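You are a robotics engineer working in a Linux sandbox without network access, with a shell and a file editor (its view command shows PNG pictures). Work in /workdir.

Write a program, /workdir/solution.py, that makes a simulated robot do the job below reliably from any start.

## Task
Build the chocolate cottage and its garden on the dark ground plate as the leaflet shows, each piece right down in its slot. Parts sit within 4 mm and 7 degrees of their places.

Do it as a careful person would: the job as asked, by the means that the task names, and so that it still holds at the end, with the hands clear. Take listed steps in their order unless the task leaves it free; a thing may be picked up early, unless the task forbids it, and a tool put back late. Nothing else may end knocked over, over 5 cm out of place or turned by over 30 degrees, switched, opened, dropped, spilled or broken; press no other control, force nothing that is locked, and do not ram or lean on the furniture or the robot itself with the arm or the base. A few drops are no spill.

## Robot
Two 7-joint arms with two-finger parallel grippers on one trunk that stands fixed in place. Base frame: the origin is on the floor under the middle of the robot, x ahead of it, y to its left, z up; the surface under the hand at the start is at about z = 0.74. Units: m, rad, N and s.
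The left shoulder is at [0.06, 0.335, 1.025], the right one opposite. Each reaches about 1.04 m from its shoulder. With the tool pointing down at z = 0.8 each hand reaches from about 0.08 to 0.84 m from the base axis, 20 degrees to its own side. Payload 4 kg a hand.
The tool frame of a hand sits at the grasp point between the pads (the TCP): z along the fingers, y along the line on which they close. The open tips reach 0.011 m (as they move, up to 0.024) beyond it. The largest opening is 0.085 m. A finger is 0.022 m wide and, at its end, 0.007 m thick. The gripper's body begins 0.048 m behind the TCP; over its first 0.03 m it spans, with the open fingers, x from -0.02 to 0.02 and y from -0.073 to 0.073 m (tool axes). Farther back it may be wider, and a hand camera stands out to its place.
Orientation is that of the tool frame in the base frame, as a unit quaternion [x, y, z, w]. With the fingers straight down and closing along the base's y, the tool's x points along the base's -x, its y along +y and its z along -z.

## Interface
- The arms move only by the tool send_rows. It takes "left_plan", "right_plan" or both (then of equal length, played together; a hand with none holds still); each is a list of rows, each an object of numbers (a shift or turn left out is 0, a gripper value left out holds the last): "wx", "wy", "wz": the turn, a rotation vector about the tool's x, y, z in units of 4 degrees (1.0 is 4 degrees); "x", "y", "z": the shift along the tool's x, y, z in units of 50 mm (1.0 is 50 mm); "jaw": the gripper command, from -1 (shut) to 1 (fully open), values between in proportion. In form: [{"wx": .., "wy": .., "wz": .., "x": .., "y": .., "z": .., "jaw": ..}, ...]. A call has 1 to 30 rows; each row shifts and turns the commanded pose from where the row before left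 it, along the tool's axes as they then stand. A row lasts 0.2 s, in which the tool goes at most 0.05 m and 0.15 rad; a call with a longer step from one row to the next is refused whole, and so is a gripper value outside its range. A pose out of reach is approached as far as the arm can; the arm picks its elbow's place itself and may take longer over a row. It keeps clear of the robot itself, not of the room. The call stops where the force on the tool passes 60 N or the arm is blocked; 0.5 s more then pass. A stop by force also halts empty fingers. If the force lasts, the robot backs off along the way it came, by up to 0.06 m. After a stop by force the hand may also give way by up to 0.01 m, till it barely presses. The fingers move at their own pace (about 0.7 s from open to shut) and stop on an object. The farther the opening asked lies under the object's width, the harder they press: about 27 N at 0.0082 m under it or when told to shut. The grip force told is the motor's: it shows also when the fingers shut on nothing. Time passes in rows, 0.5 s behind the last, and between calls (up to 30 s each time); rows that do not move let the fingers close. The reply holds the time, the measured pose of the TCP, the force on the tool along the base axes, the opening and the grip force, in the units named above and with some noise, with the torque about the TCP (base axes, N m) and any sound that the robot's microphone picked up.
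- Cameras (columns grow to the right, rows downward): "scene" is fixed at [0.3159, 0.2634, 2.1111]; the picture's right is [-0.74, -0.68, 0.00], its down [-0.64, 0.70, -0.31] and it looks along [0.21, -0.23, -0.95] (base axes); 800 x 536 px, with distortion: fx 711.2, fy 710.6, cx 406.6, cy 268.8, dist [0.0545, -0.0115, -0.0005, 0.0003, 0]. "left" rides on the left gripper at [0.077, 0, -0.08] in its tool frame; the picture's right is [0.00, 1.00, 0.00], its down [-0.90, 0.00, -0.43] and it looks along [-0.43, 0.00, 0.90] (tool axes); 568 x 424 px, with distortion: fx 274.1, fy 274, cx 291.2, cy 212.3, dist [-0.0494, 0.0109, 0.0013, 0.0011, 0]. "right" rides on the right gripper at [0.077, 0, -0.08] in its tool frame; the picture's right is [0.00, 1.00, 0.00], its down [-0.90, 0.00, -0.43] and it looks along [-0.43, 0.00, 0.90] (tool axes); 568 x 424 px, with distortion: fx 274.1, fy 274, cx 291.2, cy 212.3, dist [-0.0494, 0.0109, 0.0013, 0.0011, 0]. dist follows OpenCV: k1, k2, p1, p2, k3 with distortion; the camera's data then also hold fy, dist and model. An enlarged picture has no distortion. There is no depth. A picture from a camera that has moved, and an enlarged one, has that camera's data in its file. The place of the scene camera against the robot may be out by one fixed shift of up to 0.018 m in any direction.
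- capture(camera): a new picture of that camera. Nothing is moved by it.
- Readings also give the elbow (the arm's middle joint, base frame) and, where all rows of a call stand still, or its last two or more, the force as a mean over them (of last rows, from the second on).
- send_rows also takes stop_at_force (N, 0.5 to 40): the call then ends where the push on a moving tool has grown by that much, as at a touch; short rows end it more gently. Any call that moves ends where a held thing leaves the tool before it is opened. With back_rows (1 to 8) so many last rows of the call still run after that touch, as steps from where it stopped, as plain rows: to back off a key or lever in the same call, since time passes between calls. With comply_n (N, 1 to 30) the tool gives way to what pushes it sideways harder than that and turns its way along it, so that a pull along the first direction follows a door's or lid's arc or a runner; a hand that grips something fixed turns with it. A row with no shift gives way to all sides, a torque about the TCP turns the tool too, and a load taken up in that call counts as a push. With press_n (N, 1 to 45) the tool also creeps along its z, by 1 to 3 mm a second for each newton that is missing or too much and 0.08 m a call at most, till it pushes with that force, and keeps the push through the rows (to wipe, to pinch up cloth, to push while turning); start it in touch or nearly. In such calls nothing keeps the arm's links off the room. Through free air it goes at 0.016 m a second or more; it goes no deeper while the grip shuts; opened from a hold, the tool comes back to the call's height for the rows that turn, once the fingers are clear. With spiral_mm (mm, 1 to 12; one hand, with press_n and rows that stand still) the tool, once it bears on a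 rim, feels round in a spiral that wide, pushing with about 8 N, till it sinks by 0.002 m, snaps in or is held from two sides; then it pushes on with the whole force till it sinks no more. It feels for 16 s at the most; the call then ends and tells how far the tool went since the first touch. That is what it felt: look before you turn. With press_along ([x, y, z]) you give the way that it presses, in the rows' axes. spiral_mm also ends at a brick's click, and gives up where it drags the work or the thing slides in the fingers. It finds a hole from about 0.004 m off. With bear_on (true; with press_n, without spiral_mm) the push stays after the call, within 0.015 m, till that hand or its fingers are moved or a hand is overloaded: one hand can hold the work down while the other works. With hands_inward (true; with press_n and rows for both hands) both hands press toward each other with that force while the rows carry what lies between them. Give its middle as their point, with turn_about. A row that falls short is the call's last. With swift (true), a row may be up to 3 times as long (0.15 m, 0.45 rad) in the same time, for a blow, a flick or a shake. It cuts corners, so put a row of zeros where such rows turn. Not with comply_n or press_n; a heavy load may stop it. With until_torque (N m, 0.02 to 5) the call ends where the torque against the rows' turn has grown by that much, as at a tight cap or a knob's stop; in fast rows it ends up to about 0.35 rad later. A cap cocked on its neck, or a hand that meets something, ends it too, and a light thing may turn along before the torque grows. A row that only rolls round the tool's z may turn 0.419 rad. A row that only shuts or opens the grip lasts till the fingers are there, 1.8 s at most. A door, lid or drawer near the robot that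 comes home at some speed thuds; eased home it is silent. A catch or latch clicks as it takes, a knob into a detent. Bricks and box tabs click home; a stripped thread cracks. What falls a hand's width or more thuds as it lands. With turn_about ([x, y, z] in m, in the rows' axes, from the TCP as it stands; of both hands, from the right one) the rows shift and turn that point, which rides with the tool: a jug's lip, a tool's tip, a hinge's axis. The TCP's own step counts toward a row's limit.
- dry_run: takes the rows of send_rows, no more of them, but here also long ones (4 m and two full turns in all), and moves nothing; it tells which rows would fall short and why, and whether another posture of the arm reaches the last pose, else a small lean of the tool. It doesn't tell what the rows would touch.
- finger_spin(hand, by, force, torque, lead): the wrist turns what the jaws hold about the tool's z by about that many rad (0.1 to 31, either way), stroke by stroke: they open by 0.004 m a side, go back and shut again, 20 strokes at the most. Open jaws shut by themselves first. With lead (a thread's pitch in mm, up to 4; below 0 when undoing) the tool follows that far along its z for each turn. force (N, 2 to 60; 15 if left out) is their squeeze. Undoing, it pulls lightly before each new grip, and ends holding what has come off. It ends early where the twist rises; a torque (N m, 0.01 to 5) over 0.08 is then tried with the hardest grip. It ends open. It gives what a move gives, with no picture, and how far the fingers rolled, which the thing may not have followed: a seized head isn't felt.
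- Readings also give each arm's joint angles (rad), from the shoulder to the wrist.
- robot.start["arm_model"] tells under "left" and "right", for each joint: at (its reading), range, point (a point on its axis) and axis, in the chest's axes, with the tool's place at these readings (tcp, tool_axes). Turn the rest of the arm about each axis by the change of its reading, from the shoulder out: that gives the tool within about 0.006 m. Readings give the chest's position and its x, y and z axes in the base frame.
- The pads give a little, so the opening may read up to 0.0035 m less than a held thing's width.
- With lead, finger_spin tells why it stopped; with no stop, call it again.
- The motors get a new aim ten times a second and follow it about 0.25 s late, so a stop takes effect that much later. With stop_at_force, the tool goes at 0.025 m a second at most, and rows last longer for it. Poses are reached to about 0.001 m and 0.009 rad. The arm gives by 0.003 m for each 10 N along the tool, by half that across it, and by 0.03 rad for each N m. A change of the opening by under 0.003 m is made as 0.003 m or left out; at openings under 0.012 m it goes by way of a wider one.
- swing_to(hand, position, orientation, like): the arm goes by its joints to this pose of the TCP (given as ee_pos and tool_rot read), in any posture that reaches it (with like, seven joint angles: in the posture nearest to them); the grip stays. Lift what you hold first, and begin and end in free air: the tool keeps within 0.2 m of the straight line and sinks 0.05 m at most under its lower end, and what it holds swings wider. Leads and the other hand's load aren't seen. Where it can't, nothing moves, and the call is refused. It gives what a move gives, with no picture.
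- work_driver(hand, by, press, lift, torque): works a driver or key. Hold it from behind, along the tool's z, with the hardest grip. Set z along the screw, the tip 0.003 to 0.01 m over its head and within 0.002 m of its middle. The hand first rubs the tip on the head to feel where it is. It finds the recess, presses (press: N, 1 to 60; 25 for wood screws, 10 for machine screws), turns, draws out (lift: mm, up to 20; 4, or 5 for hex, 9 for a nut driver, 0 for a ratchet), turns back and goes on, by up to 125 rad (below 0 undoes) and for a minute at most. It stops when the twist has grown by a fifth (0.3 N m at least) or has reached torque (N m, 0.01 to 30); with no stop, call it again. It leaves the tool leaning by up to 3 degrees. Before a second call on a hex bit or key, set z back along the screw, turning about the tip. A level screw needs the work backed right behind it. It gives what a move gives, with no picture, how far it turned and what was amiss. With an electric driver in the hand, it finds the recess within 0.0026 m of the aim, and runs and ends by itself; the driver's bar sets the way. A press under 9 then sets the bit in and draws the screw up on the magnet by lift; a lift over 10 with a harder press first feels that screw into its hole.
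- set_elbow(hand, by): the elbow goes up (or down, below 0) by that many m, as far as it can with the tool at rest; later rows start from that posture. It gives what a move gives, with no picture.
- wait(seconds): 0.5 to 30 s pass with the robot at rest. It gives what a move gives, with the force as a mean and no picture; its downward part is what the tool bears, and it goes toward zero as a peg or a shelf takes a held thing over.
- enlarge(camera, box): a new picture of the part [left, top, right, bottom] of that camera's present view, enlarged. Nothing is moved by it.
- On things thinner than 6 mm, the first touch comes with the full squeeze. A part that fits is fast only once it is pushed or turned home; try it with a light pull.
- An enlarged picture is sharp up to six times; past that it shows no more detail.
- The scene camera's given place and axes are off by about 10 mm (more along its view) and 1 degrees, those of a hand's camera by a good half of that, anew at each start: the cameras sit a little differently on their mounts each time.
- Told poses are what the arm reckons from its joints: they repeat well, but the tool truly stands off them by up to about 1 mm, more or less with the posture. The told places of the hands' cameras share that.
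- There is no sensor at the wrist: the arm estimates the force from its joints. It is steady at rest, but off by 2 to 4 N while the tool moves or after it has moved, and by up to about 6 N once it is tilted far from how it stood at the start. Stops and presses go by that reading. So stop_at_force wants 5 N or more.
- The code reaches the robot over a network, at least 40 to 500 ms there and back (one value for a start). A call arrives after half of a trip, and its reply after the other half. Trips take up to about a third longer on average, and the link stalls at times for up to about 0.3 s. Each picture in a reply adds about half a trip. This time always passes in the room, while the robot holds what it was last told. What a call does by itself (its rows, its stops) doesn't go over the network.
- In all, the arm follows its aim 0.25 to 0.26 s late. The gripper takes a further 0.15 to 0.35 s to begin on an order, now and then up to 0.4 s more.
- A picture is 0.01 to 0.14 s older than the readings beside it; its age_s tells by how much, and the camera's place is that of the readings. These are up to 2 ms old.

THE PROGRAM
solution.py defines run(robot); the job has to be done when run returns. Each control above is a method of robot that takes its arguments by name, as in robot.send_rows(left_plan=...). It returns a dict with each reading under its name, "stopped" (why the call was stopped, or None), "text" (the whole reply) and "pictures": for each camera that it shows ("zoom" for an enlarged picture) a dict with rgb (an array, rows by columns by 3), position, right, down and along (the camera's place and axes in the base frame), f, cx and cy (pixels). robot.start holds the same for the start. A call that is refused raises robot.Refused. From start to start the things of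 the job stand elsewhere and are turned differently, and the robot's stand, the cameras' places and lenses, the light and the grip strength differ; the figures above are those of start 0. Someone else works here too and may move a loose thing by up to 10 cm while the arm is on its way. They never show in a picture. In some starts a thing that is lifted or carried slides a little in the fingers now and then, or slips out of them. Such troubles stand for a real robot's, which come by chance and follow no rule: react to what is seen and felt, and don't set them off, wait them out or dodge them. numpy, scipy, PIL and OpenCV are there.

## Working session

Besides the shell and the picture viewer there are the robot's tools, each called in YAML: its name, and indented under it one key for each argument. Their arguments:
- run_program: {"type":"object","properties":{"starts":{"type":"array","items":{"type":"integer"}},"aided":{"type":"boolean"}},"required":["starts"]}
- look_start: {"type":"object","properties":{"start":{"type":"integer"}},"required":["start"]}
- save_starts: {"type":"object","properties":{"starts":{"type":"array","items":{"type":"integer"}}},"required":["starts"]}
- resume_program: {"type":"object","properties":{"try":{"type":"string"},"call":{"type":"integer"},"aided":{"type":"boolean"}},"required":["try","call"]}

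Start 0 reads:
time_s: 0.0
left_ee_pos: [0.5201, 0.1566, 0.9807]
left_tool_rot: [0.0, 1.0, 0.0, -0.001]
left_force: [0.0, 0.0, 0.0]
left_moment: [0.0, 0.0, 0.0]
left_opening: 0.0853
left_gripper_force: 0.0
left_joint angles: [-0.075, 0.595, -0.74, 1.414, 0.405, 1.288, 2.45]
left_elbow: [0.2911, 0.3542, 1.376]
right_ee_pos: [0.4731, -0.2675, 1.0678]
right_tool_rot: [0.0, 1.0, 0.0, 0.001]
right_force: [0.0, 0.0, 0.0]
right_moment: [0.0, 0.0, 0.0]
right_opening: 0.0853
right_gripper_force: 0.1
right_joint angles: [-0.637, 0.571, -1.342, 1.459, 0.555, 1.543, 2.459]
right_elbow: [0.2319, -0.4698, 1.382]
chest position: [0.0001, 0.0002, 1.0247]
chest axes: [[1.0, 0.0, 0.0], [0.0, 1.0, 0.0], [0.0, 0.0, 1.0]]
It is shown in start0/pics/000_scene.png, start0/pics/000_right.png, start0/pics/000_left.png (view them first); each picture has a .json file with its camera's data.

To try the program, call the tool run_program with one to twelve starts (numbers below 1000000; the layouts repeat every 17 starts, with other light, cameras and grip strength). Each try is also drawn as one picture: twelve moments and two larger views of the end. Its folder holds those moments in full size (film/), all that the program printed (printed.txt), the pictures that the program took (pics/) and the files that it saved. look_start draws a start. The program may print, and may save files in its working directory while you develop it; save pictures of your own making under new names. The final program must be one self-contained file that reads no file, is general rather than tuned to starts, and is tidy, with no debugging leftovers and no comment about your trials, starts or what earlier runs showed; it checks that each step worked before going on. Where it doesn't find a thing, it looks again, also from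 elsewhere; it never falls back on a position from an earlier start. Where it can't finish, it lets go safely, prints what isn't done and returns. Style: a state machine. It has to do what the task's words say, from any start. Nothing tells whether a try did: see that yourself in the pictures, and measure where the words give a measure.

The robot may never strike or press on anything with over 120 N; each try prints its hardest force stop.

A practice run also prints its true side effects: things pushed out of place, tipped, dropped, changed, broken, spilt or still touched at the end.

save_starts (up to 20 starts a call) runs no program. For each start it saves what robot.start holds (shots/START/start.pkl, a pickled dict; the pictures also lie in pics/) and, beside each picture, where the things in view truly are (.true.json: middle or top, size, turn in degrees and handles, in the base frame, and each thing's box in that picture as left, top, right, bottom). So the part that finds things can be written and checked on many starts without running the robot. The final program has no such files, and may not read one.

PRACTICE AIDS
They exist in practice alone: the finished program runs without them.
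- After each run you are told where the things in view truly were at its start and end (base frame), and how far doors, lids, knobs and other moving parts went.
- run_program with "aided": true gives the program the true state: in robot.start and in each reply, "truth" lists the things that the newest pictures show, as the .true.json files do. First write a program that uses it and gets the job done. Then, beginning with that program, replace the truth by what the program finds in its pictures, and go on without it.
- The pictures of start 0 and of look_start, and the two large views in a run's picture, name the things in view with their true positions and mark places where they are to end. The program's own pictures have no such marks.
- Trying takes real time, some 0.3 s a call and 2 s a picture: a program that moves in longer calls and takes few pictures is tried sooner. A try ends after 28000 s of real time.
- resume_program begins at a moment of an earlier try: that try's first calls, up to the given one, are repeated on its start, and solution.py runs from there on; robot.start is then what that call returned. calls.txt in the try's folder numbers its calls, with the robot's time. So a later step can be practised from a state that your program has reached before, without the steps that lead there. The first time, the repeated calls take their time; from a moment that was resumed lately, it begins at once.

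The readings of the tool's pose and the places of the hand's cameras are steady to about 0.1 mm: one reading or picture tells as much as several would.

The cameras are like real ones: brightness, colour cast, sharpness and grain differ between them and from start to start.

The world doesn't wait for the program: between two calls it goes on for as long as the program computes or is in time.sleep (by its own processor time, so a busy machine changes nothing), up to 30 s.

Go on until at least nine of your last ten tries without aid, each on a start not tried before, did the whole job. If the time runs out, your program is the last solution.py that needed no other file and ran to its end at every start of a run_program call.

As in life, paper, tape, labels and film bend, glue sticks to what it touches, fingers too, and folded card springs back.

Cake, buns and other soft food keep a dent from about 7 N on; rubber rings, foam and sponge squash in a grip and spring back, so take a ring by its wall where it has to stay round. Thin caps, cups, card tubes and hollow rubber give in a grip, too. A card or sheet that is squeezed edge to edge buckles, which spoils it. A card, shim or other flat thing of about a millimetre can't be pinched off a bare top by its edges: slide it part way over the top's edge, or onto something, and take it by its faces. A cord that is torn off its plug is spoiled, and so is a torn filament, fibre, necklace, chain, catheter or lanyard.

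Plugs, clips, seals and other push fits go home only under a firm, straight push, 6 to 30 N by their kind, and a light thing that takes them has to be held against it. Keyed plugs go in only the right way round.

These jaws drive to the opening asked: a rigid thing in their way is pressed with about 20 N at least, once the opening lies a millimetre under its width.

```bash
cd /workdir; ls -laR . | head -60; nproc; free -g; python3 -c "import cv2, scipy, numpy; print(cv2.__version__, scipy.__version__, numpy.__version__)"
```

```text
.:
total 16
drwxr-xr-x  4 agent agent 4096 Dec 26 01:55 .
drwxr-xr-x 22 root  root  4096 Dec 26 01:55 ..
drwxr-xr-x  2 agent agent 4096 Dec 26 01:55 pics
drwxr-xr-x  3 agent agent 4096 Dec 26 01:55 start0

./pics:
total 8
drwxr-xr-x 2 agent agent 4096 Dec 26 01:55 .
drwxr-xr-x 4 agent agent 4096 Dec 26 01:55 ..

./start0:
total 12
drwxr-xr-x 3 agent agent 4096 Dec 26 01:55 .
drwxr-xr-x 4 agent agent 4096 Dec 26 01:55 ..
drwxr-xr-x 2 agent agent 4096 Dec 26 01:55 pics

./start0/pics:
total 1248
drwxr-xr-x 2 agent agent   4096 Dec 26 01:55 .
drwxr-xr-x 3 agent agent   4096 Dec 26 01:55 ..
-rw-r--r-- 1 agent agent    273 Jan  1  1970 000_left.json
-rw-r--r-- 1 agent agent 361750 Jan  1  1970 000_left.png
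-rw-r--r-- 1 agent agent    273 Jan  1  1970 000_right.json
-rw-r--r-- 1 agent agent 303025 Jan  1  1970 000_right.png
-rw-r--r-- 1 agent agent    277 Jan  1  1970 000_scene.json
-rw-r--r-- 1 agent agent 586173 Jan  1  1970 000_scene.png
2
               total        used        free      shared  buff/cache   available
Mem:               3           0           3           0           0           3
Swap:              0           0           0
4.12.0 1.16.1 2.3.5
```

View /workdir/start0/pics/000_scene.png

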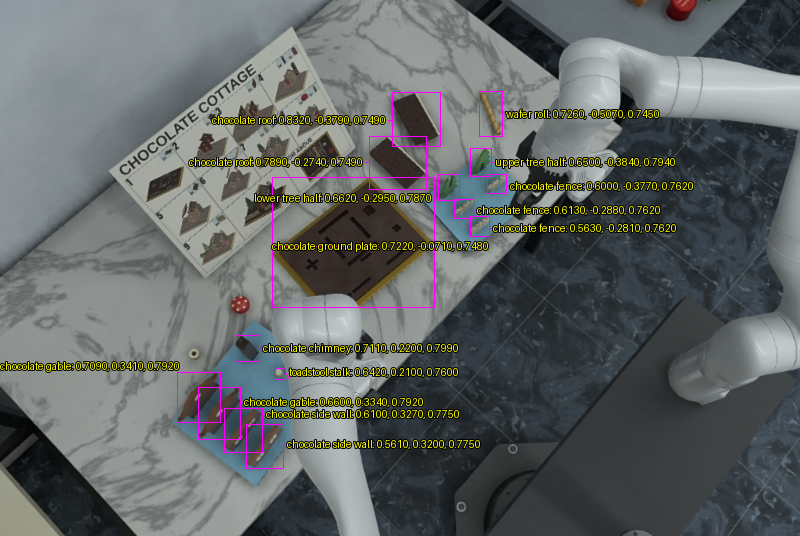

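View /workdir/start0/pics/000_left.png

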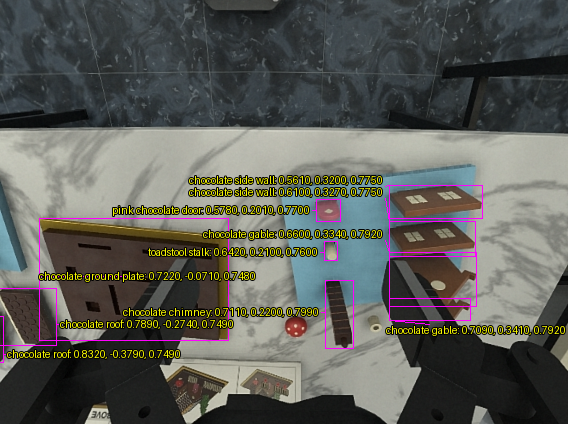

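View /workdir/start0/pics/000_right.png

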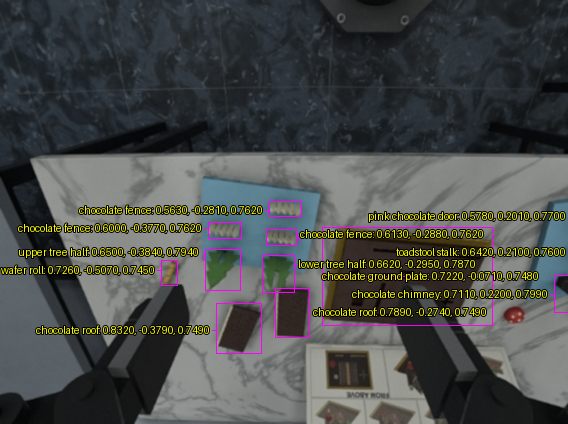

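save_starts:
  starts: [0,1,2,3,4,5,6,7,8,9,10,11,12,13,14,15,16]

```text
shots/0: start.pkl, pics/000_scene.true.json, pics/000_right.true.json, pics/000_left.true.json
shots/1: start.pkl, pics/000_scene.true.json, pics/000_right.true.json, pics/000_left.true.json
shots/2: start.pkl, pics/000_scene.true.json, pics/000_right.true.json, pics/000_left.true.json
shots/3: start.pkl, pics/000_scene.true.json, pics/000_right.true.json, pics/000_left.true.json
shots/4: start.pkl, pics/000_scene.true.json, pics/000_right.true.json, pics/000_left.true.json
shots/5: start.pkl, pics/000_scene.true.json, pics/000_right.true.json, pics/000_left.true.json
shots/6: start.pkl, pics/000_scene.true.json, pics/000_right.true.json, pics/000_left.true.json
shots/7: start.pkl, pics/000_scene.true.json, pics/000_right.true.json, pics/000_left.true.json
shots/8: start.pkl, pics/000_scene.true.json, pics/000_right.true.json, pics/000_left.true.json
shots/9: start.pkl, pics/000_scene.true.json, pics/000_right.true.json, pics/000_left.true.json
shots/10: start.pkl, pics/000_scene.true.json, pics/000_right.true.json, pics/000_left.true.json
shots/11: start.pkl, pics/000_scene.true.json, pics/000_right.true.json, pics/000_left.true.json
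shots/12: start.pkl, pics/000_scene.true.json, pics/000_right.true.json, pics/000_left.true.json
shots/13: start.pkl, pics/000_scene.true.json, pics/000_right.true.json, pics/000_left.true.json
shots/14: start.pkl, pics/000_scene.true.json, pics/000_right.true.json, pics/000_left.true.json
shots/15: start.pkl, pics/000_scene.true.json, pics/000_right.true.json, pics/000_left.true.json
shots/16: start.pkl, pics/000_scene.true.json, pics/000_right.true.json, pics/000_left.true.json
```

```bash
cd /workdir; cat start0/pics/*.json; echo; ls -R shots | head -30; cat shots/0/pics/*scene.true.json
```

```text
{"position": [0.4424, 0.1561, 1.0605], "right": [-0.001, 1.0, -0.001], "down": [0.9028, 0.0014, 0.4302], "along": [0.4302, -0.0005, -0.9028], "f": 274.1, "cx": 291.2, "cy": 212.3, "fy": 274.0, "dist": [-0.0494, 0.0109, 0.0013, 0.0011, 0], "model": "radial", "age_s": 0.036}{"position": [0.3958, -0.2682, 1.1481], "right": [-0.0011, 1.0, -0.0006], "down": [0.9019, 0.0012, 0.4319], "along": [0.4319, -0.0, -0.9019], "f": 274.1, "cx": 291.2, "cy": 212.3, "fy": 274.0, "dist": [-0.0494, 0.0109, 0.0013, 0.0011, 0], "model": "radial", "age_s": 0.024}{"position": [0.3159, 0.2634, 2.1111], "right": [-0.7376, -0.6753, 0.0], "down": [-0.641, 0.7002, -0.3144], "along": [0.2123, -0.2319, -0.9493], "f": 711.2, "cx": 406.6, "cy": 268.8, "fy": 710.6, "dist": [0.0545, -0.0115, -0.0005, 0.0003, 0], "model": "radial", "age_s": 0.031}
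shots:
0
1
10
11
12
13
14
15
16
2
3
4
5
6
7
8
9

shots/0:
pics
start.pkl

shots/0/pics:
000_left.json
000_left.png
000_left.true.json
000_right.json
000_right.png
000_right.true.json
{"time_s": 0.0, "things": [{"name": "chocolate ground plate", "centre": [0.722, -0.071, 0.748], "size": [0.264, 0.204, 0.017], "yaw": -95.0, "tilt": 0, "foot_top_z": [0.74, 0.757], "box": [272, 177, 434, 307]}, {"name": "chocolate gable", "centre": [0.709, 0.341, 0.792], "size": [0.107, 0.008, 0.096], "yaw": -82.0, "tilt": 0, "foot_top_z": [0.744, 0.84], "box": [177, 372, 220, 422]}, {"name": "chocolate gable", "centre": [0.66, 0.334, 0.792], "size": [0.107, 0.008, 0.096], "yaw": -82.0, "tilt": 0, "foot_top_z": [0.744, 0.84], "box": [198, 387, 240, 439]}, {"name": "chocolate side wall", "centre": [0.61, 0.327, 0.775], "size": [0.082, 0.008, 0.063], "yaw": -82.0, "tilt": 0, "foot_top_z": [0.744, 0.807], "box": [224, 408, 262, 452]}, {"name": "chocolate side wall", "centre": [0.561, 0.32, 0.775], "size": [0.082, 0.008, 0.063], "yaw": -82.0, "tilt": 0, "foot_top_z": [0.744, 0.807], "box": [246, 424, 283, 468]}, {"name": "pink chocolate door", "centre": [0.578, 0.201, 0.77], "size": [0.026, 0.006, 0.052], "yaw": -82.0, "tilt": 0, "foot_top_z": [0.744, 0.796]}, {"name": "chocolate chimney", "centre": [0.711, 0.22, 0.799], "size": [0.02, 0.02, 0.111], "yaw": -82.0, "tilt": 0, "foot_top_z": [0.744, 0.855], "box": [235, 335, 259, 361]}, {"name": "toadstool stalk", "centre": [0.642, 0.21, 0.76], "size": [0.014, 0.014, 0.033], "yaw": -82.0, "tilt": 0, "foot_top_z": [0.744, 0.777], "box": [275, 368, 285, 379]}, {"name": "lower tree half", "centre": [0.662, -0.295, 0.787], "size": [0.054, 0.006, 0.087], "yaw": -98.0, "tilt": 0, "foot_top_z": [0.744, 0.831], "box": [438, 174, 459, 200]}, {"name": "upper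 tree half", "centre": [0.65, -0.384, 0.794], "size": [0.054, 0.006, 0.101], "yaw": -98.0, "tilt": 0, "foot_top_z": [0.744, 0.845], "box": [470, 148, 491, 176]}, {"name": "chocolate fence", "centre": [0.613, -0.288, 0.762], "size": [0.046, 0.006, 0.037], "yaw": -98.0, "tilt": 0, "foot_top_z": [0.744, 0.781], "box": [454, 199, 473, 218]}, {"name": "chocolate fence", "centre": [0.6, -0.377, 0.762], "size": [0.046, 0.006, 0.037], "yaw": -98.0, "tilt": 0, "foot_top_z": [0.744, 0.781], "box": [487, 174, 506, 193]}, {"name": "chocolate fence", "centre": [0.563, -0.281, 0.762], "size": [0.046, 0.006, 0.037], "yaw": -98.0, "tilt": 0, "foot_top_z": [0.744, 0.781], "box": [470, 216, 489, 236]}, {"name": "chocolate roof", "centre": [0.789, -0.274, 0.749], "size": [0.058, 0.116, 0.018], "yaw": -93.0, "tilt": 0, "foot_top_z": [0.74, 0.758], "box": [369, 136, 426, 189]}, {"name": "chocolate roof", "centre": [0.832, -0.379, 0.749], "size": [0.058, 0.116, 0.018], "yaw": -111.0, "tilt": 0, "foot_top_z": [0.74, 0.758], "box": [392, 92, 440, 146]}, {"name": "wafer roll", "centre": [0.726, -0.507, 0.745], "size": [0.011, 0.011, 0.11], "yaw": -119.0, "tilt": 90, "foot_top_z": [0.739, 0.752], "box": [479, 91, 502, 136]}]}
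```

```bash
cd /workdir; cat > mont.py <<'E'
import sys, cv2, numpy as np
def mont(ims, cols, out, scale=1.0, labels=None):
    ims=[cv2.imread(i) if isinstance(i,str) else i for i in ims]
    h=max(i.shape[0] for i in ims); w=max(i.shape[1] for i in ims)
    rows=(len(ims)+cols-1)//cols
    M=np.zeros((rows*h,cols*w,3),np.uint8)
    for k,i in enumerate(ims):
        r,c=divmod(k,cols); M[r*h:r*h+i.shape[0],c*w:c*w+i.shape[1]]=i
        if labels: cv2.putText(M,str(labels[k]),(c*w+5,r*h+22),0,0.7,(0,255,255),2)
    if scale!=1: M=cv2.resize(M,None,fx=scale,fy=scale,interpolation=cv2.INTER_AREA if scale<1 else cv2.INTER_CUBIC)
    cv2.imwrite(out,M)
if __name__=="__main__":
    mont(sys.argv[4:],int(sys.argv[2]),sys.argv[1],float(sys.argv[3]),[a.split('/')[-1][:12] for a in sys.argv[4:]])
E
mkdir -p v
python3 -c "
from mont import mont
mont([f'shots/{i}/pics/000_scene.png' for i in range(1,7)],2,'v/a.png',1,list(range(1,7)))
mont([f'shots/{i}/pics/000_scene.png' for i in range(7,17)],3,'v/b.png',0.8,list(range(7,17)))
import pickle
s=pickle.load(open('shots/0/start.pkl','rb'))
for k,v in s.items():
    if k=='pictures': print({c:list(p.keys()) for c,p in v.items()})
    else: print(k,v)
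"
```

```text
stopped None
text time_s: 0.0
left_ee_pos: [0.5201, 0.1566, 0.9807]
left_tool_rot: [0.0, 1.0, 0.0, -0.001]
left_force: [0.0, 0.0, 0.0]
left_moment: [0.0, 0.0, 0.0]
left_opening: 0.0853
left_gripper_force: 0.0
left_joint angles: [-0.075, 0.595, -0.74, 1.414, 0.405, 1.288, 2.45]
left_elbow: [0.2911, 0.3542, 1.376]
right_ee_pos: [0.4731, -0.2675, 1.0678]
right_tool_rot: [0.0, 1.0, 0.0, 0.001]
right_force: [0.0, 0.0, 0.0]
right_moment: [0.0, 0.0, 0.0]
right_opening: 0.0853
right_gripper_force: 0.1
right_joint angles: [-0.637, 0.571, -1.342, 1.459, 0.555, 1.543, 2.459]
right_elbow: [0.2319, -0.4698, 1.382]
chest position: [0.0001, 0.0002, 1.0247]
chest axes: [[1.0, 0.0, 0.0], [0.0, 1.0, 0.0], [0.0, 0.0, 1.0]]
time_s 0.0
left_ee_pos [0.5201, 0.1566, 0.9807]
left_tool_rot [0.0, 1.0, 0.0, -0.001]
left_force [0.0, 0.0, 0.0]
left_moment [0.0, 0.0, 0.0]
left_opening 0.0853
left_gripper_force 0.0
left_joint angles [-0.075, 0.595, -0.74, 1.414, 0.405, 1.288, 2.45]
left_elbow [0.2911, 0.3542, 1.376]
right_ee_pos [0.4731, -0.2675, 1.0678]
right_tool_rot [0.0, 1.0, 0.0, 0.001]
right_force [0.0, 0.0, 0.0]
right_moment [0.0, 0.0, 0.0]
right_opening 0.0853
right_gripper_force 0.1
right_joint angles [-0.637, 0.571, -1.342, 1.459, 0.555, 1.543, 2.459]
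right_elbow [0.2319, -0.4698, 1.382]
chest position [0.0001, 0.0002, 1.0247]
chest axes [[1.0, 0.0, 0.0], [0.0, 1.0, 0.0], [0.0, 0.0, 1.0]]
{'scene': ['position', 'right', 'down', 'along', 'f', 'cx', 'cy', 'fy', 'dist', 'model', 'age_s', 'rgb'], 'right': ['position', 'right', 'down', 'along', 'f', 'cx', 'cy', 'fy', 'dist', 'model', 'age_s', 'rgb'], 'left': ['position', 'right', 'down', 'along', 'f', 'cx', 'cy', 'fy', 'dist', 'model', 'age_s', 'rgb']}
arm_model {'left': {'at': [-0.07453, 0.59551, -0.74019, 1.41302, 0.40439, 1.28875, 2.44957], 'range': [[-3.05433, 3.05433], [-2.19911, 2.19911], [-3.05433, 3.05433], [0.03491, 2.53073], [-3.05433, 3.05433], [-2.04204, 2.04204], [-3.05433, 3.05433]], 'point': [[0.06, 0.33, -0.1284], [0.0596, 0.3354, 0.0], [0.1768, 0.3505, 0.1742], [0.2913, 0.3543, 0.3507], [0.4422, 0.2217, 0.295], [0.5205, 0.1567, 0.2654], [0.5202, 0.1565, 0.098]], 'axis': [[0.0, 0.0, -1.0], [-0.0745, 0.9972, 0.0], [0.5594, 0.0418, 0.8278], [0.5017, 0.7779, -0.3783], [0.7395, -0.6126, -0.279], [0.6378, 0.7702, -0.0006], [-0.0009, 0.0, -1.0]], 'slides': [False, False, False, False, False, False, False], 'tcp': [0.5201, 0.1565, -0.0441], 'tool_axes': [[-1.0, -0.0003, 0.0009], [-0.0003, 1.0, 0.0], [-0.0009, 0.0, -1.0]]}, 'right': {'at': [-0.63652, 0.57037, -1.34303, 1.45875, 0.55467, 1.5427, 2.45952], 'range': [[-3.05433, 3.05433], [-2.19911, 2.19911], [-3.05433, 3.05433], [0.03491, 2.53073], [-3.05433, 3.05433], [-2.04204, 2.04204], [-3.05433, 3.05433]], 'point': [[0.06, -0.33, -0.1284], [0.0568, -0.3343, 0.0], [0.1444, -0.407, 0.1771], [0.2323, -0.4702, 0.3575], [0.3907, -0.3346, 0.3553], [0.4728, -0.2677, 0.3524], [0.4729, -0.2675, 0.1849]], 'axis': [[0.0, 0.0, 1.0], [0.5944, 0.8042, 0.0], [-0.4342, 0.3209, -0.8417], [-0.5252, 0.669, 0.5259], [-0.7759, -0.6303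, 0.027], [-0.6305, 0.7762, -0.0006], [-0.0011, -0.0002, 1.0]], 'slides': [False, False, False, False, False, False, False], 'tcp': [0.473, -0.2675, 0.0429], 'tool_axes': [[-1.0, -0.0002, -0.0011], [-0.0002, 1.0, 0.0002], [0.0011, 0.0002, -1.0]]}}
```

View /workdir/v/a.png

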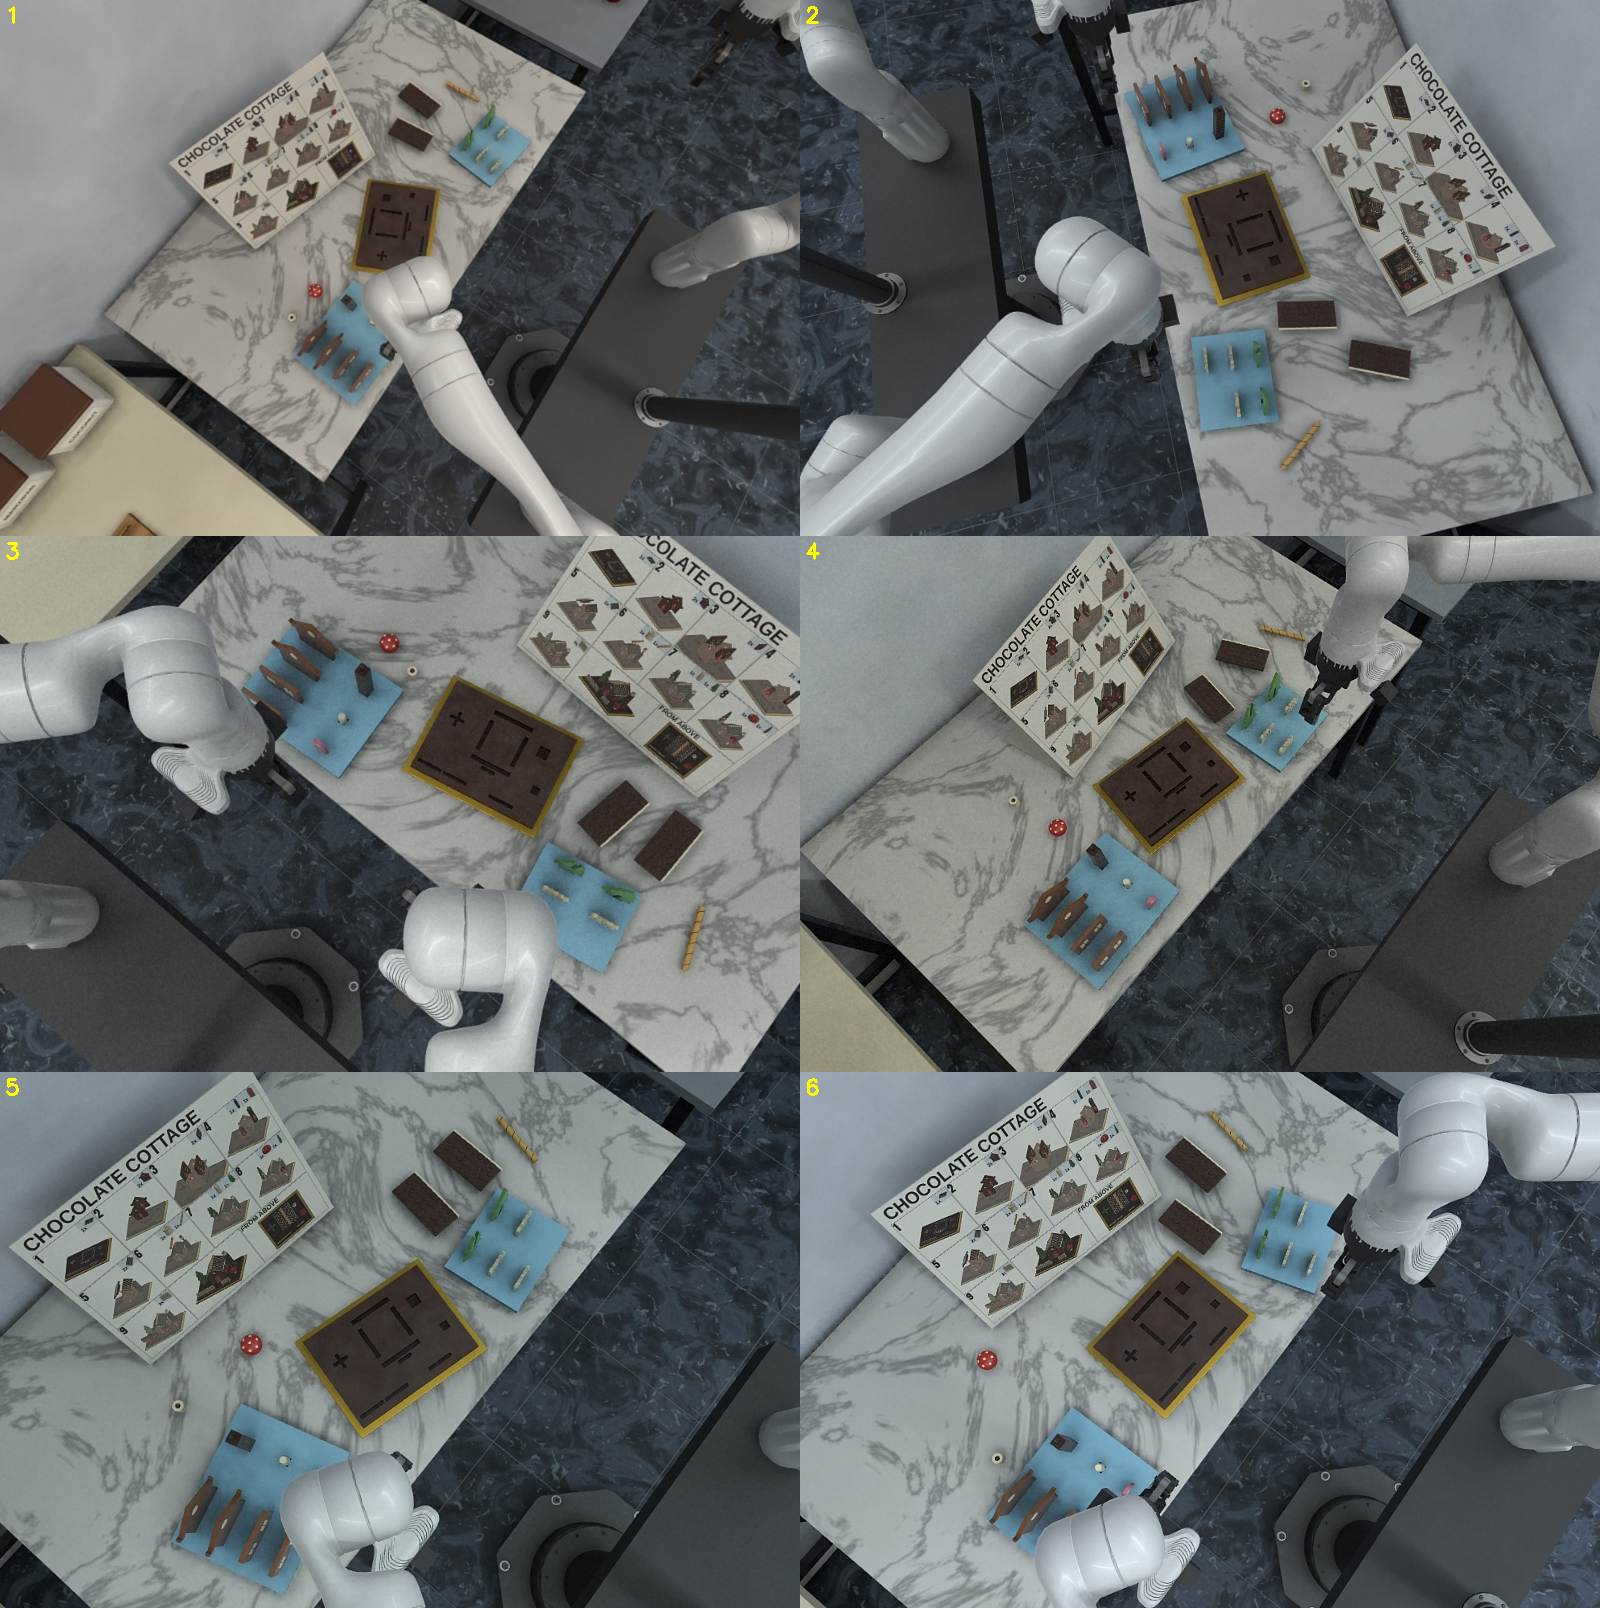

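View /workdir/v/b.png

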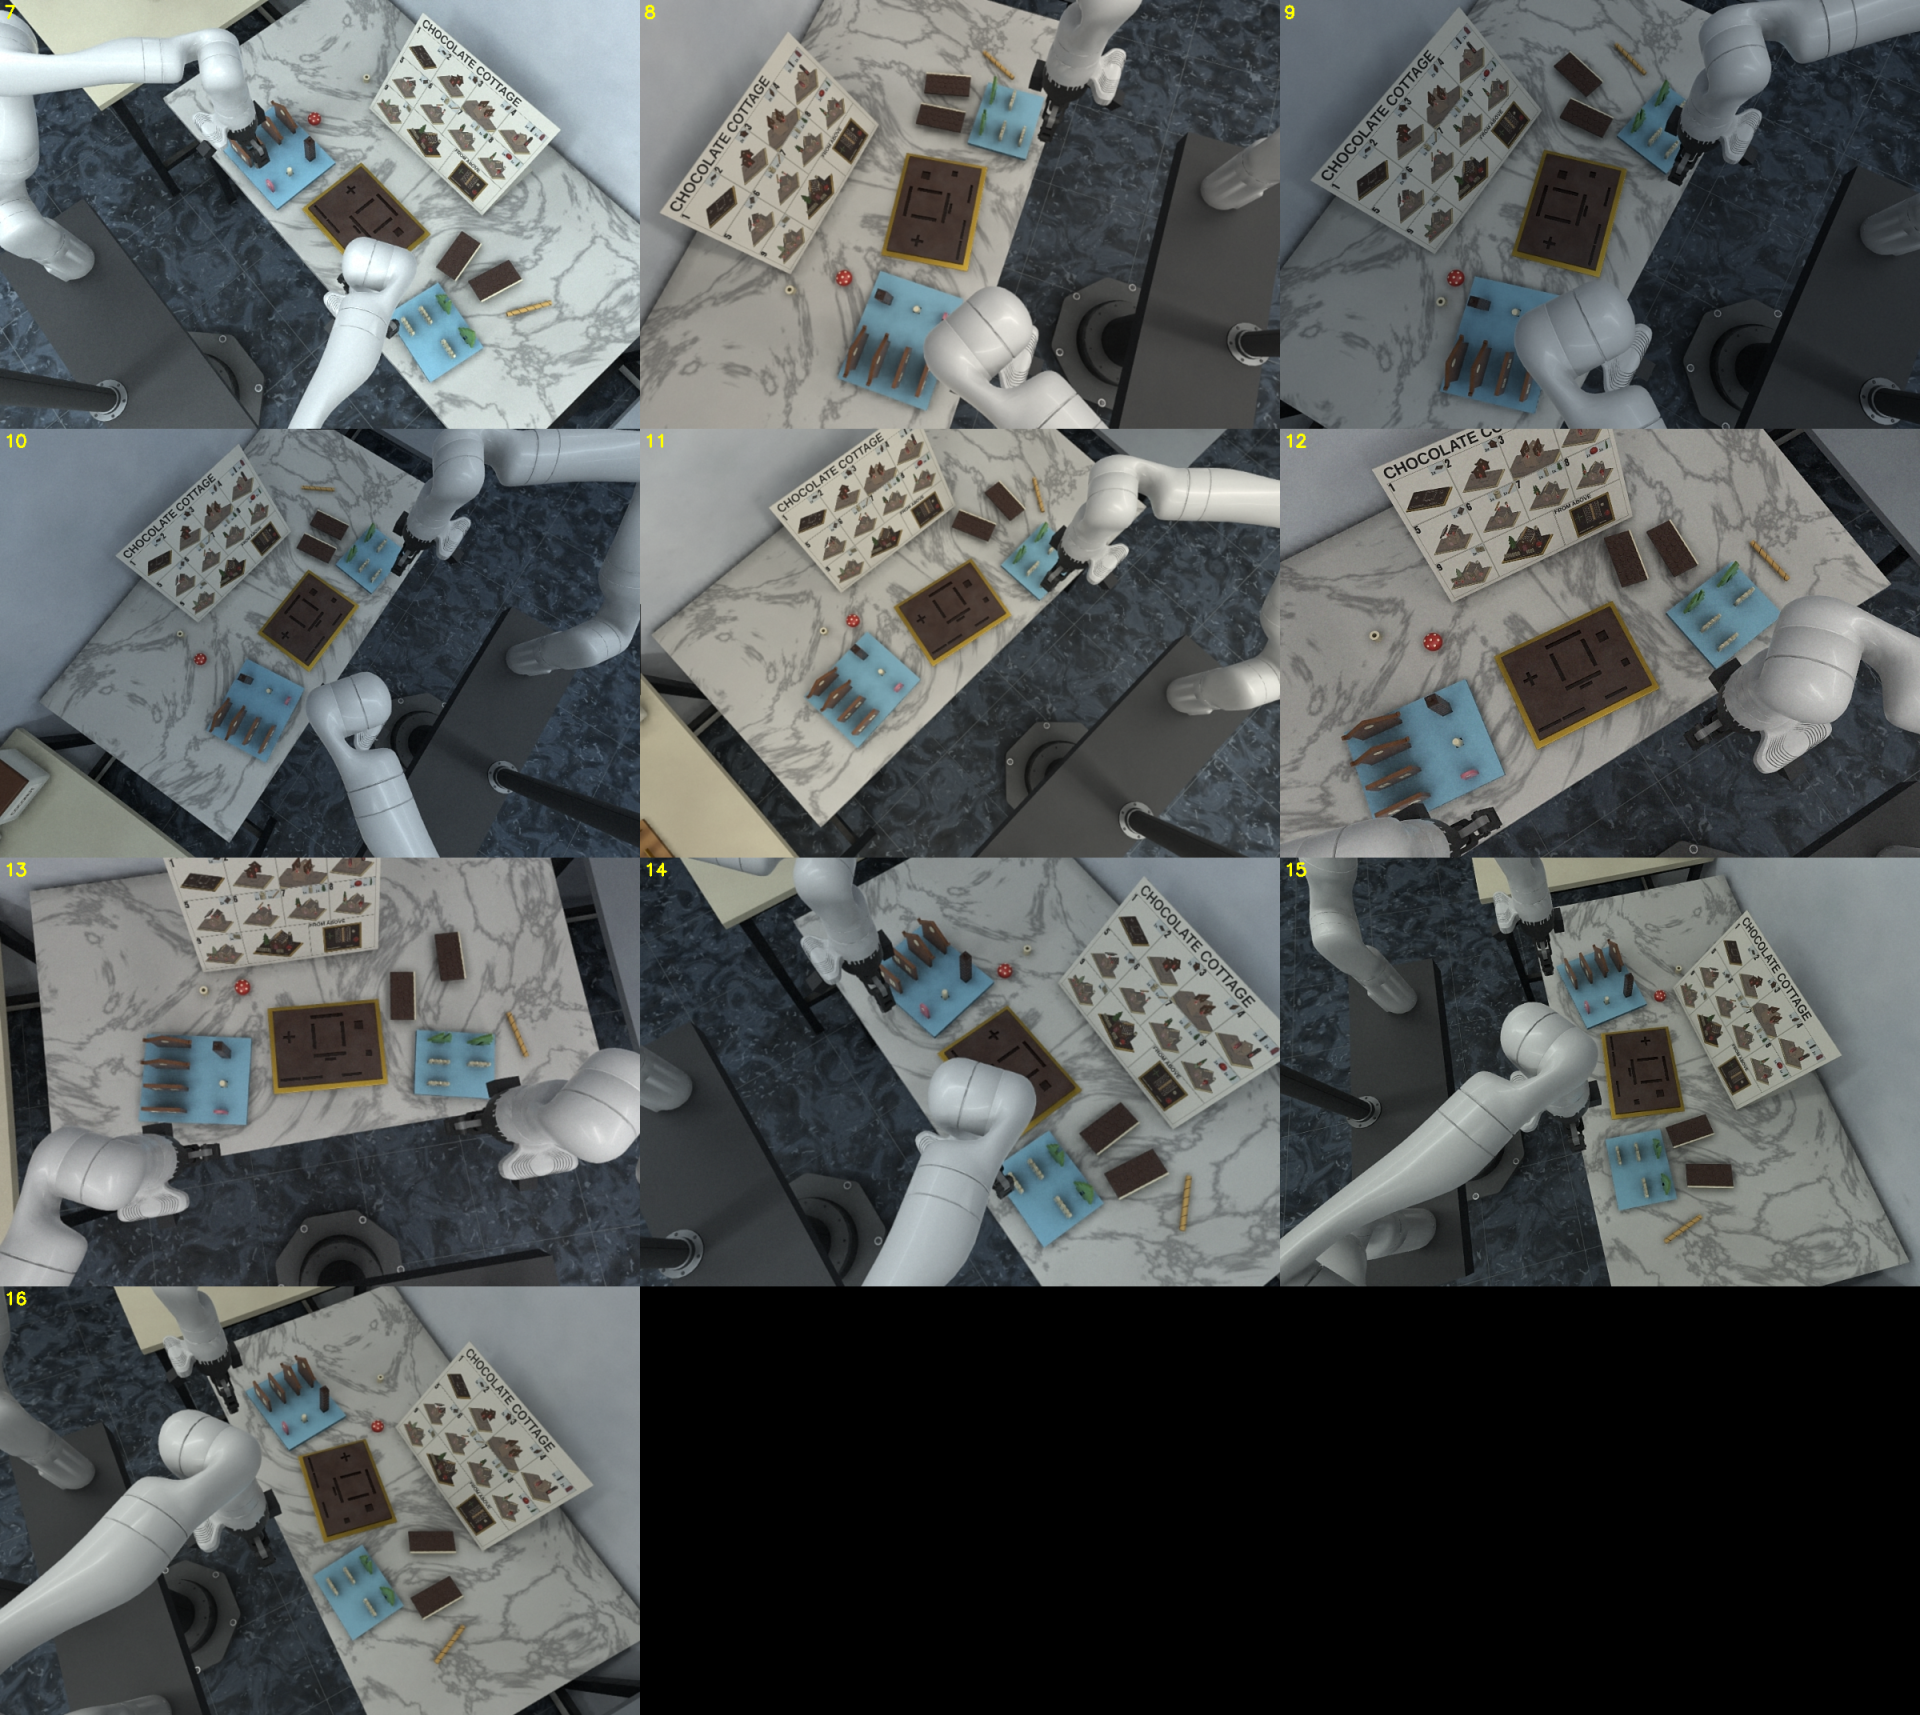

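```bash
cd /workdir; cat > lib0.py <<'E'
import numpy as np, cv2, pickle
from scipy.spatial.transform import Rotation as Rot
DOWN=np.array([[-1.,0,0],[0,1,0],[0,0,-1]])
def rz(a): return Rot.from_euler('z',a,degrees=True).as_matrix()
def ry(a): return Rot.from_euler('y',a,degrees=True).as_matrix()
def rx(a): return Rot.from_euler('x',a,degrees=True).as_matrix()
class Bot:
    def __init__(s,robot):
        s.r=robot; s.last=robot.start; s.n=0
    def pose(s,h):
        return np.array(s.last[h+'_ee_pos']), Rot.from_quat(s.last[h+'_tool_rot']).as_matrix()
    def rows(s,p0,R0,p1,R1,step=0.04,astep=0.12):
        w=Rot.from_matrix(R0.T@R1).as_rotvec()
        n=int(max(1,np.ceil(np.linalg.norm(p1-p0)/step),np.ceil(np.linalg.norm(w)/astep)))
        out=[];R=R0
        for i in range(n):
            d=R.T@(p1-p0)/n/0.05; ww=np.degrees(w/n)/4
            out.append(dict(x=d[0],y=d[1],z=d[2],wx=ww[0],wy=ww[1],wz=ww[2]))
            R=R@Rot.from_rotvec(w/n).as_matrix()
        return [{k:float(v) for k,v in r.items()} for r in out]
    def move(s,h,p,R,jaw=None,**kw):
        p0,R0=s.pose(h); rows=s.rows(p0,R0,np.array(p,float),R)
        if jaw is not None: rows[0]['jaw']=jaw
        while rows:
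            s.last=s.r.send_rows(**{h+'_plan':rows[:30]},**kw); rows=rows[30:]
        q,Q=s.pose(h)
        print(h,'move',np.round(p,4),'err',np.round((q-p)*1000,1),np.round(np.degrees(Rot.from_matrix(R.T@Q).as_rotvec()),2),s.last['stopped'],list(s.last.get('pictures',{}).keys()))
        return s.last
    def keep(s,name,pic):
        pickle.dump(pic,open(name+'.pkl','wb')); cv2.imwrite(name+'.png',pic['rgb'][...,::-1])
    def cap(s,cam,name):
        r=s.r.capture(camera=cam); s.keep(name,r['pictures'][cam]); return r
    def zoom(s,cam,box,name):
        r=s.r.enlarge(camera=cam,box=box); s.keep(name,r['pictures']['zoom']); return r
E
cat lib0.py > solution.py; cat >> solution.py <<'E'
def run(robot):
    b=Bot(robot)
    r=b.zoom('scene',[105,20,360,280],'leaf_scene'); print(r['text']); print({k:v for k,v in r['pictures']['zoom'].items() if k!='rgb'}, r['pictures']['zoom']['rgb'].shape, r.keys())
    r=b.move('left',[0.5,0.4,1.1],DOWN); print(r['text'])
    b.move('right',[0.78,-0.06,1.0],ry(-35)@DOWN)
    r=b.cap('right','leaf_r'); print(r['text'])
    k=0
    for y in (0,140,280):
        for x in (60,210,360):
            b.zoom('right',[x,y,x+190,y+142],'leaf_z%d'%k); k+=1
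E
```

```text
(no output)
```

run_program:
  starts: [0]

```text
start 0: the program ran to its end; ended at 8 s after 13 calls; force stops 0; side effects: none; picture: runs/002_start0/film.png
truly, at the start (base frame, m): chocolate ground plate middle [0.722, -0.071, 0.748], turned -95.0 degrees; chocolate gable middle [0.709, 0.341, 0.792], turned -82.0 degrees; chocolate gable middle [0.66, 0.334, 0.792], turned -82.0 degrees; chocolate side wall middle [0.61, 0.327, 0.775], turned -82.0 degrees; chocolate side wall middle [0.561, 0.32, 0.775], turned -82.0 degrees; pink chocolate door middle [0.578, 0.201, 0.77], turned -82.0 degrees; chocolate chimney middle [0.711, 0.22, 0.799], turned -82.0 degrees; toadstool stalk middle [0.642, 0.21, 0.76], turned -82.0 degrees; lower tree half middle [0.662, -0.295, 0.787], turned -98.0 degrees; upper tree half middle [0.65, -0.384, 0.794], turned -98.0 degrees; chocolate fence middle [0.613, -0.288, 0.762], turned -98.0 degrees; chocolate fence middle [0.6, -0.377, 0.762], turned -98.0 degrees; chocolate fence middle [0.563, -0.281, 0.762], turned -98.0 degrees; chocolate roof middle [0.789, -0.274, 0.749], turned -93.0 degrees; chocolate roof middle [0.832, -0.379, 0.749], turned -111.0 degrees; wafer roll middle [0.726, -0.507, 0.745], turned -119.0 degrees
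truly, at the end (base frame, m): chocolate ground plate middle [0.722, -0.071, 0.748], turned -95.0 degrees; chocolate gable middle [0.709, 0.341, 0.792], turned -82.0 degrees; chocolate gable middle [0.66, 0.334, 0.792], turned -82.0 degrees; chocolate side wall middle [0.61, 0.327, 0.775], turned -82.0 degrees; chocolate side wall middle [0.561, 0.32, 0.775], turned -82.0 degrees; pink chocolate door middle [0.578, 0.201, 0.77], turned -82.0 degrees; chocolate chimney middle [0.711, 0.22, 0.799], turned -82.0 degrees; toadstool stalk middle [0.642, 0.21, 0.76], turned -82.0 degrees; lower tree half middle [0.662, -0.295, 0.787], turned -98.0 degrees; chocolate fence middle [0.613, -0.288, 0.762], turned -98.0 degrees; chocolate fence middle [0.563, -0.281, 0.762], turned -98.0 degrees; chocolate roof middle [0.789, -0.274, 0.749], turned -93.0 degrees; chocolate roof middle [0.832, -0.379, 0.749], turned -111.0 degrees; wafer roll middle [0.726, -0.507, 0.745], turned -119.0 degrees; chimney top middle [0.79, 0.294, 0.749], turned -73.0 degrees; toadstool hat middle [0.802, 0.167, 0.749], turned -115.0 degrees
2.08 times; it has an f, cx and cy of its own
{'position': array([0.3159, 0.2634, 2.1111]), 'right': array([-0.7376, -0.6753,  0.    ]), 'down': array([-0.641 ,  0.7002, -0.3144]), 'along': array([ 0.2123, -0.2319, -0.9493]), 'f': 1479.2, 'cx': 758.9, 'cy': 514.1, 'age_s': 0.018} (538, 800, 3) dict_keys(['stopped', 'text', '2.08 times; it has an f, cx and cy of its own', 'pictures'])
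left move [0.5 0.4 1.1] err [-0.9  0.1 -0.3] [ 0.23 -0.11  0.  ] None []
time_s: 2.3
left_ee_pos: [0.4991, 0.4001, 1.0997]
left_tool_rot: [0.0, 1.0, -0.002, 0.001]
left_force: [-0.8, 0.4, -0.1]
left_moment: [-0.03, -0.07, 0.24]
left_opening: 0.0853
left_gripper_force: 0.1
left_joint angles: [-0.656, 0.414, -0.787, 1.285, 0.284, 1.555, 3.051]
left_elbow: [0.1861, 0.4361, 1.412]
right_ee_pos: [0.4732, -0.2675, 1.0678]
right_tool_rot: [0.0, 1.0, 0.0, 0.001]
right_force: [0.0, -0.2, -0.7]
right_moment: [-0.01, 0.0, -0.02]
right_opening: 0.0853
right_gripper_force: 0.1
right_joint angles: [-0.637, 0.571, -1.344, 1.459, 0.555, 1.543, 2.459]
right_elbow: [0.2319, -0.4698, 1.382]
left joints allow a turn about the tool's z of: [0.524, -6.283]
chest position: [0.0001, 0.0002, 1.0247]
chest axes: [[1.0, 0.0001, 0.0], [-0.0001, 1.0, 0.0], [0.0, 0.0, 1.0]]
right move [ 0.78 -0.06  1.  ] err [ 0.3 -1.7  0.9] [0.18 0.45 0.18] None []
taken
```

```bash
cd /workdir; ls -R runs/002_start0; cat runs/002_start0/calls.txt; cat runs/002_start0/printed.txt | head -5; ls
```

```text
runs/002_start0:
calls.txt
film
film.png
leaf_r.pkl
leaf_r.png
leaf_scene.pkl
leaf_scene.png
leaf_z0.pkl
leaf_z0.png
leaf_z1.pkl
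leaf_z1.png
leaf_z2.pkl
leaf_z2.png
leaf_z3.pkl
leaf_z3.png
leaf_z4.pkl
leaf_z4.png
leaf_z5.pkl
leaf_z5.png
leaf_z6.pkl
leaf_z6.png
leaf_z7.pkl
leaf_z7.png
leaf_z8.pkl
leaf_z8.png
pics
printed.txt
solution.py

runs/002_start0/film:
00_0s.png
01_0s.png
02_0s.png
03_6s.png
04_6s.png
05_6s.png
06_6s.png
07_6s.png
08_6s.png
09_8s.png
10_8s.png
11_8s.png

runs/002_start0/pics:
000_left.json
000_left.png
000_right.json
000_right.png
000_scene.json
000_scene.png
001_zoom.json
001_zoom.png
005_right.json
005_right.png
006_zoom.json
006_zoom.png
007_zoom.json
007_zoom.png
008_zoom.json
008_zoom.png
009_zoom.json
009_zoom.png
010_zoom.json
010_zoom.png
011_zoom.json
011_zoom.png
012_zoom.json
012_zoom.png
013_zoom.json
013_zoom.png
014_zoom.json
014_zoom.png
1 0.1 s enlarge
2 2.3 s send_rows
3 5.7 s send_rows
4 5.9 s capture
5 6.1 s enlarge
6 6.4 s enlarge
7 6.6 s enlarge
8 6.9 s enlarge
9 7.1 s enlarge
10 7.4 s enlarge
11 7.6 s enlarge
12 7.9 s enlarge
13 8.1 s enlarge
2.08 times; it has an f, cx and cy of its own
{'position': array([0.3159, 0.2634, 2.1111]), 'right': array([-0.7376, -0.6753,  0.    ]), 'down': array([-0.641 ,  0.7002, -0.3144]), 'along': array([ 0.2123, -0.2319, -0.9493]), 'f': 1479.2, 'cx': 758.9, 'cy': 514.1, 'age_s': 0.018} (538, 800, 3) dict_keys(['stopped', 'text', '2.08 times; it has an f, cx and cy of its own', 'pictures'])
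left move [0.5 0.4 1.1] err [-0.9  0.1 -0.3] [ 0.23 -0.11  0.  ] None []
time_s: 2.3
left_ee_pos: [0.4991, 0.4001, 1.0997]
lib0.py
mont.py
pics
runs
shots
solution.py
start0
v
```

View /workdir/runs/002_start0/film.png

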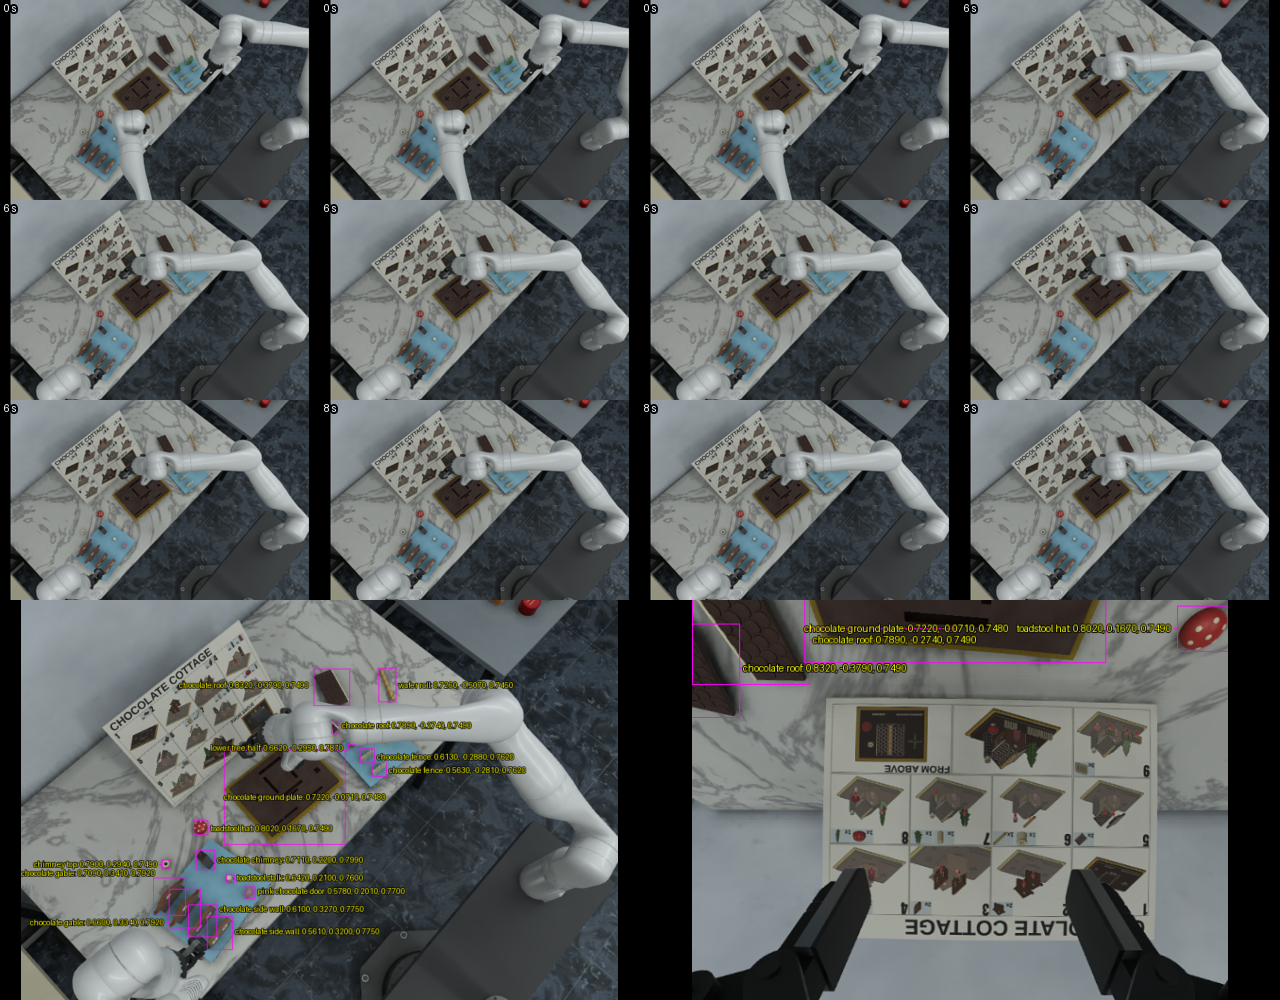

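```bash
cd /workdir; python3 -c "
from mont import mont
import cv2
ims=[cv2.imread(f'runs/002_start0/leaf_z{i}.png')[::-1,::-1].copy() for i in range(8,-1,-1)]
print(ims[0].shape)
mont(ims,3,'v/a.png')
"
```

```text
(421, 568, 3)
```

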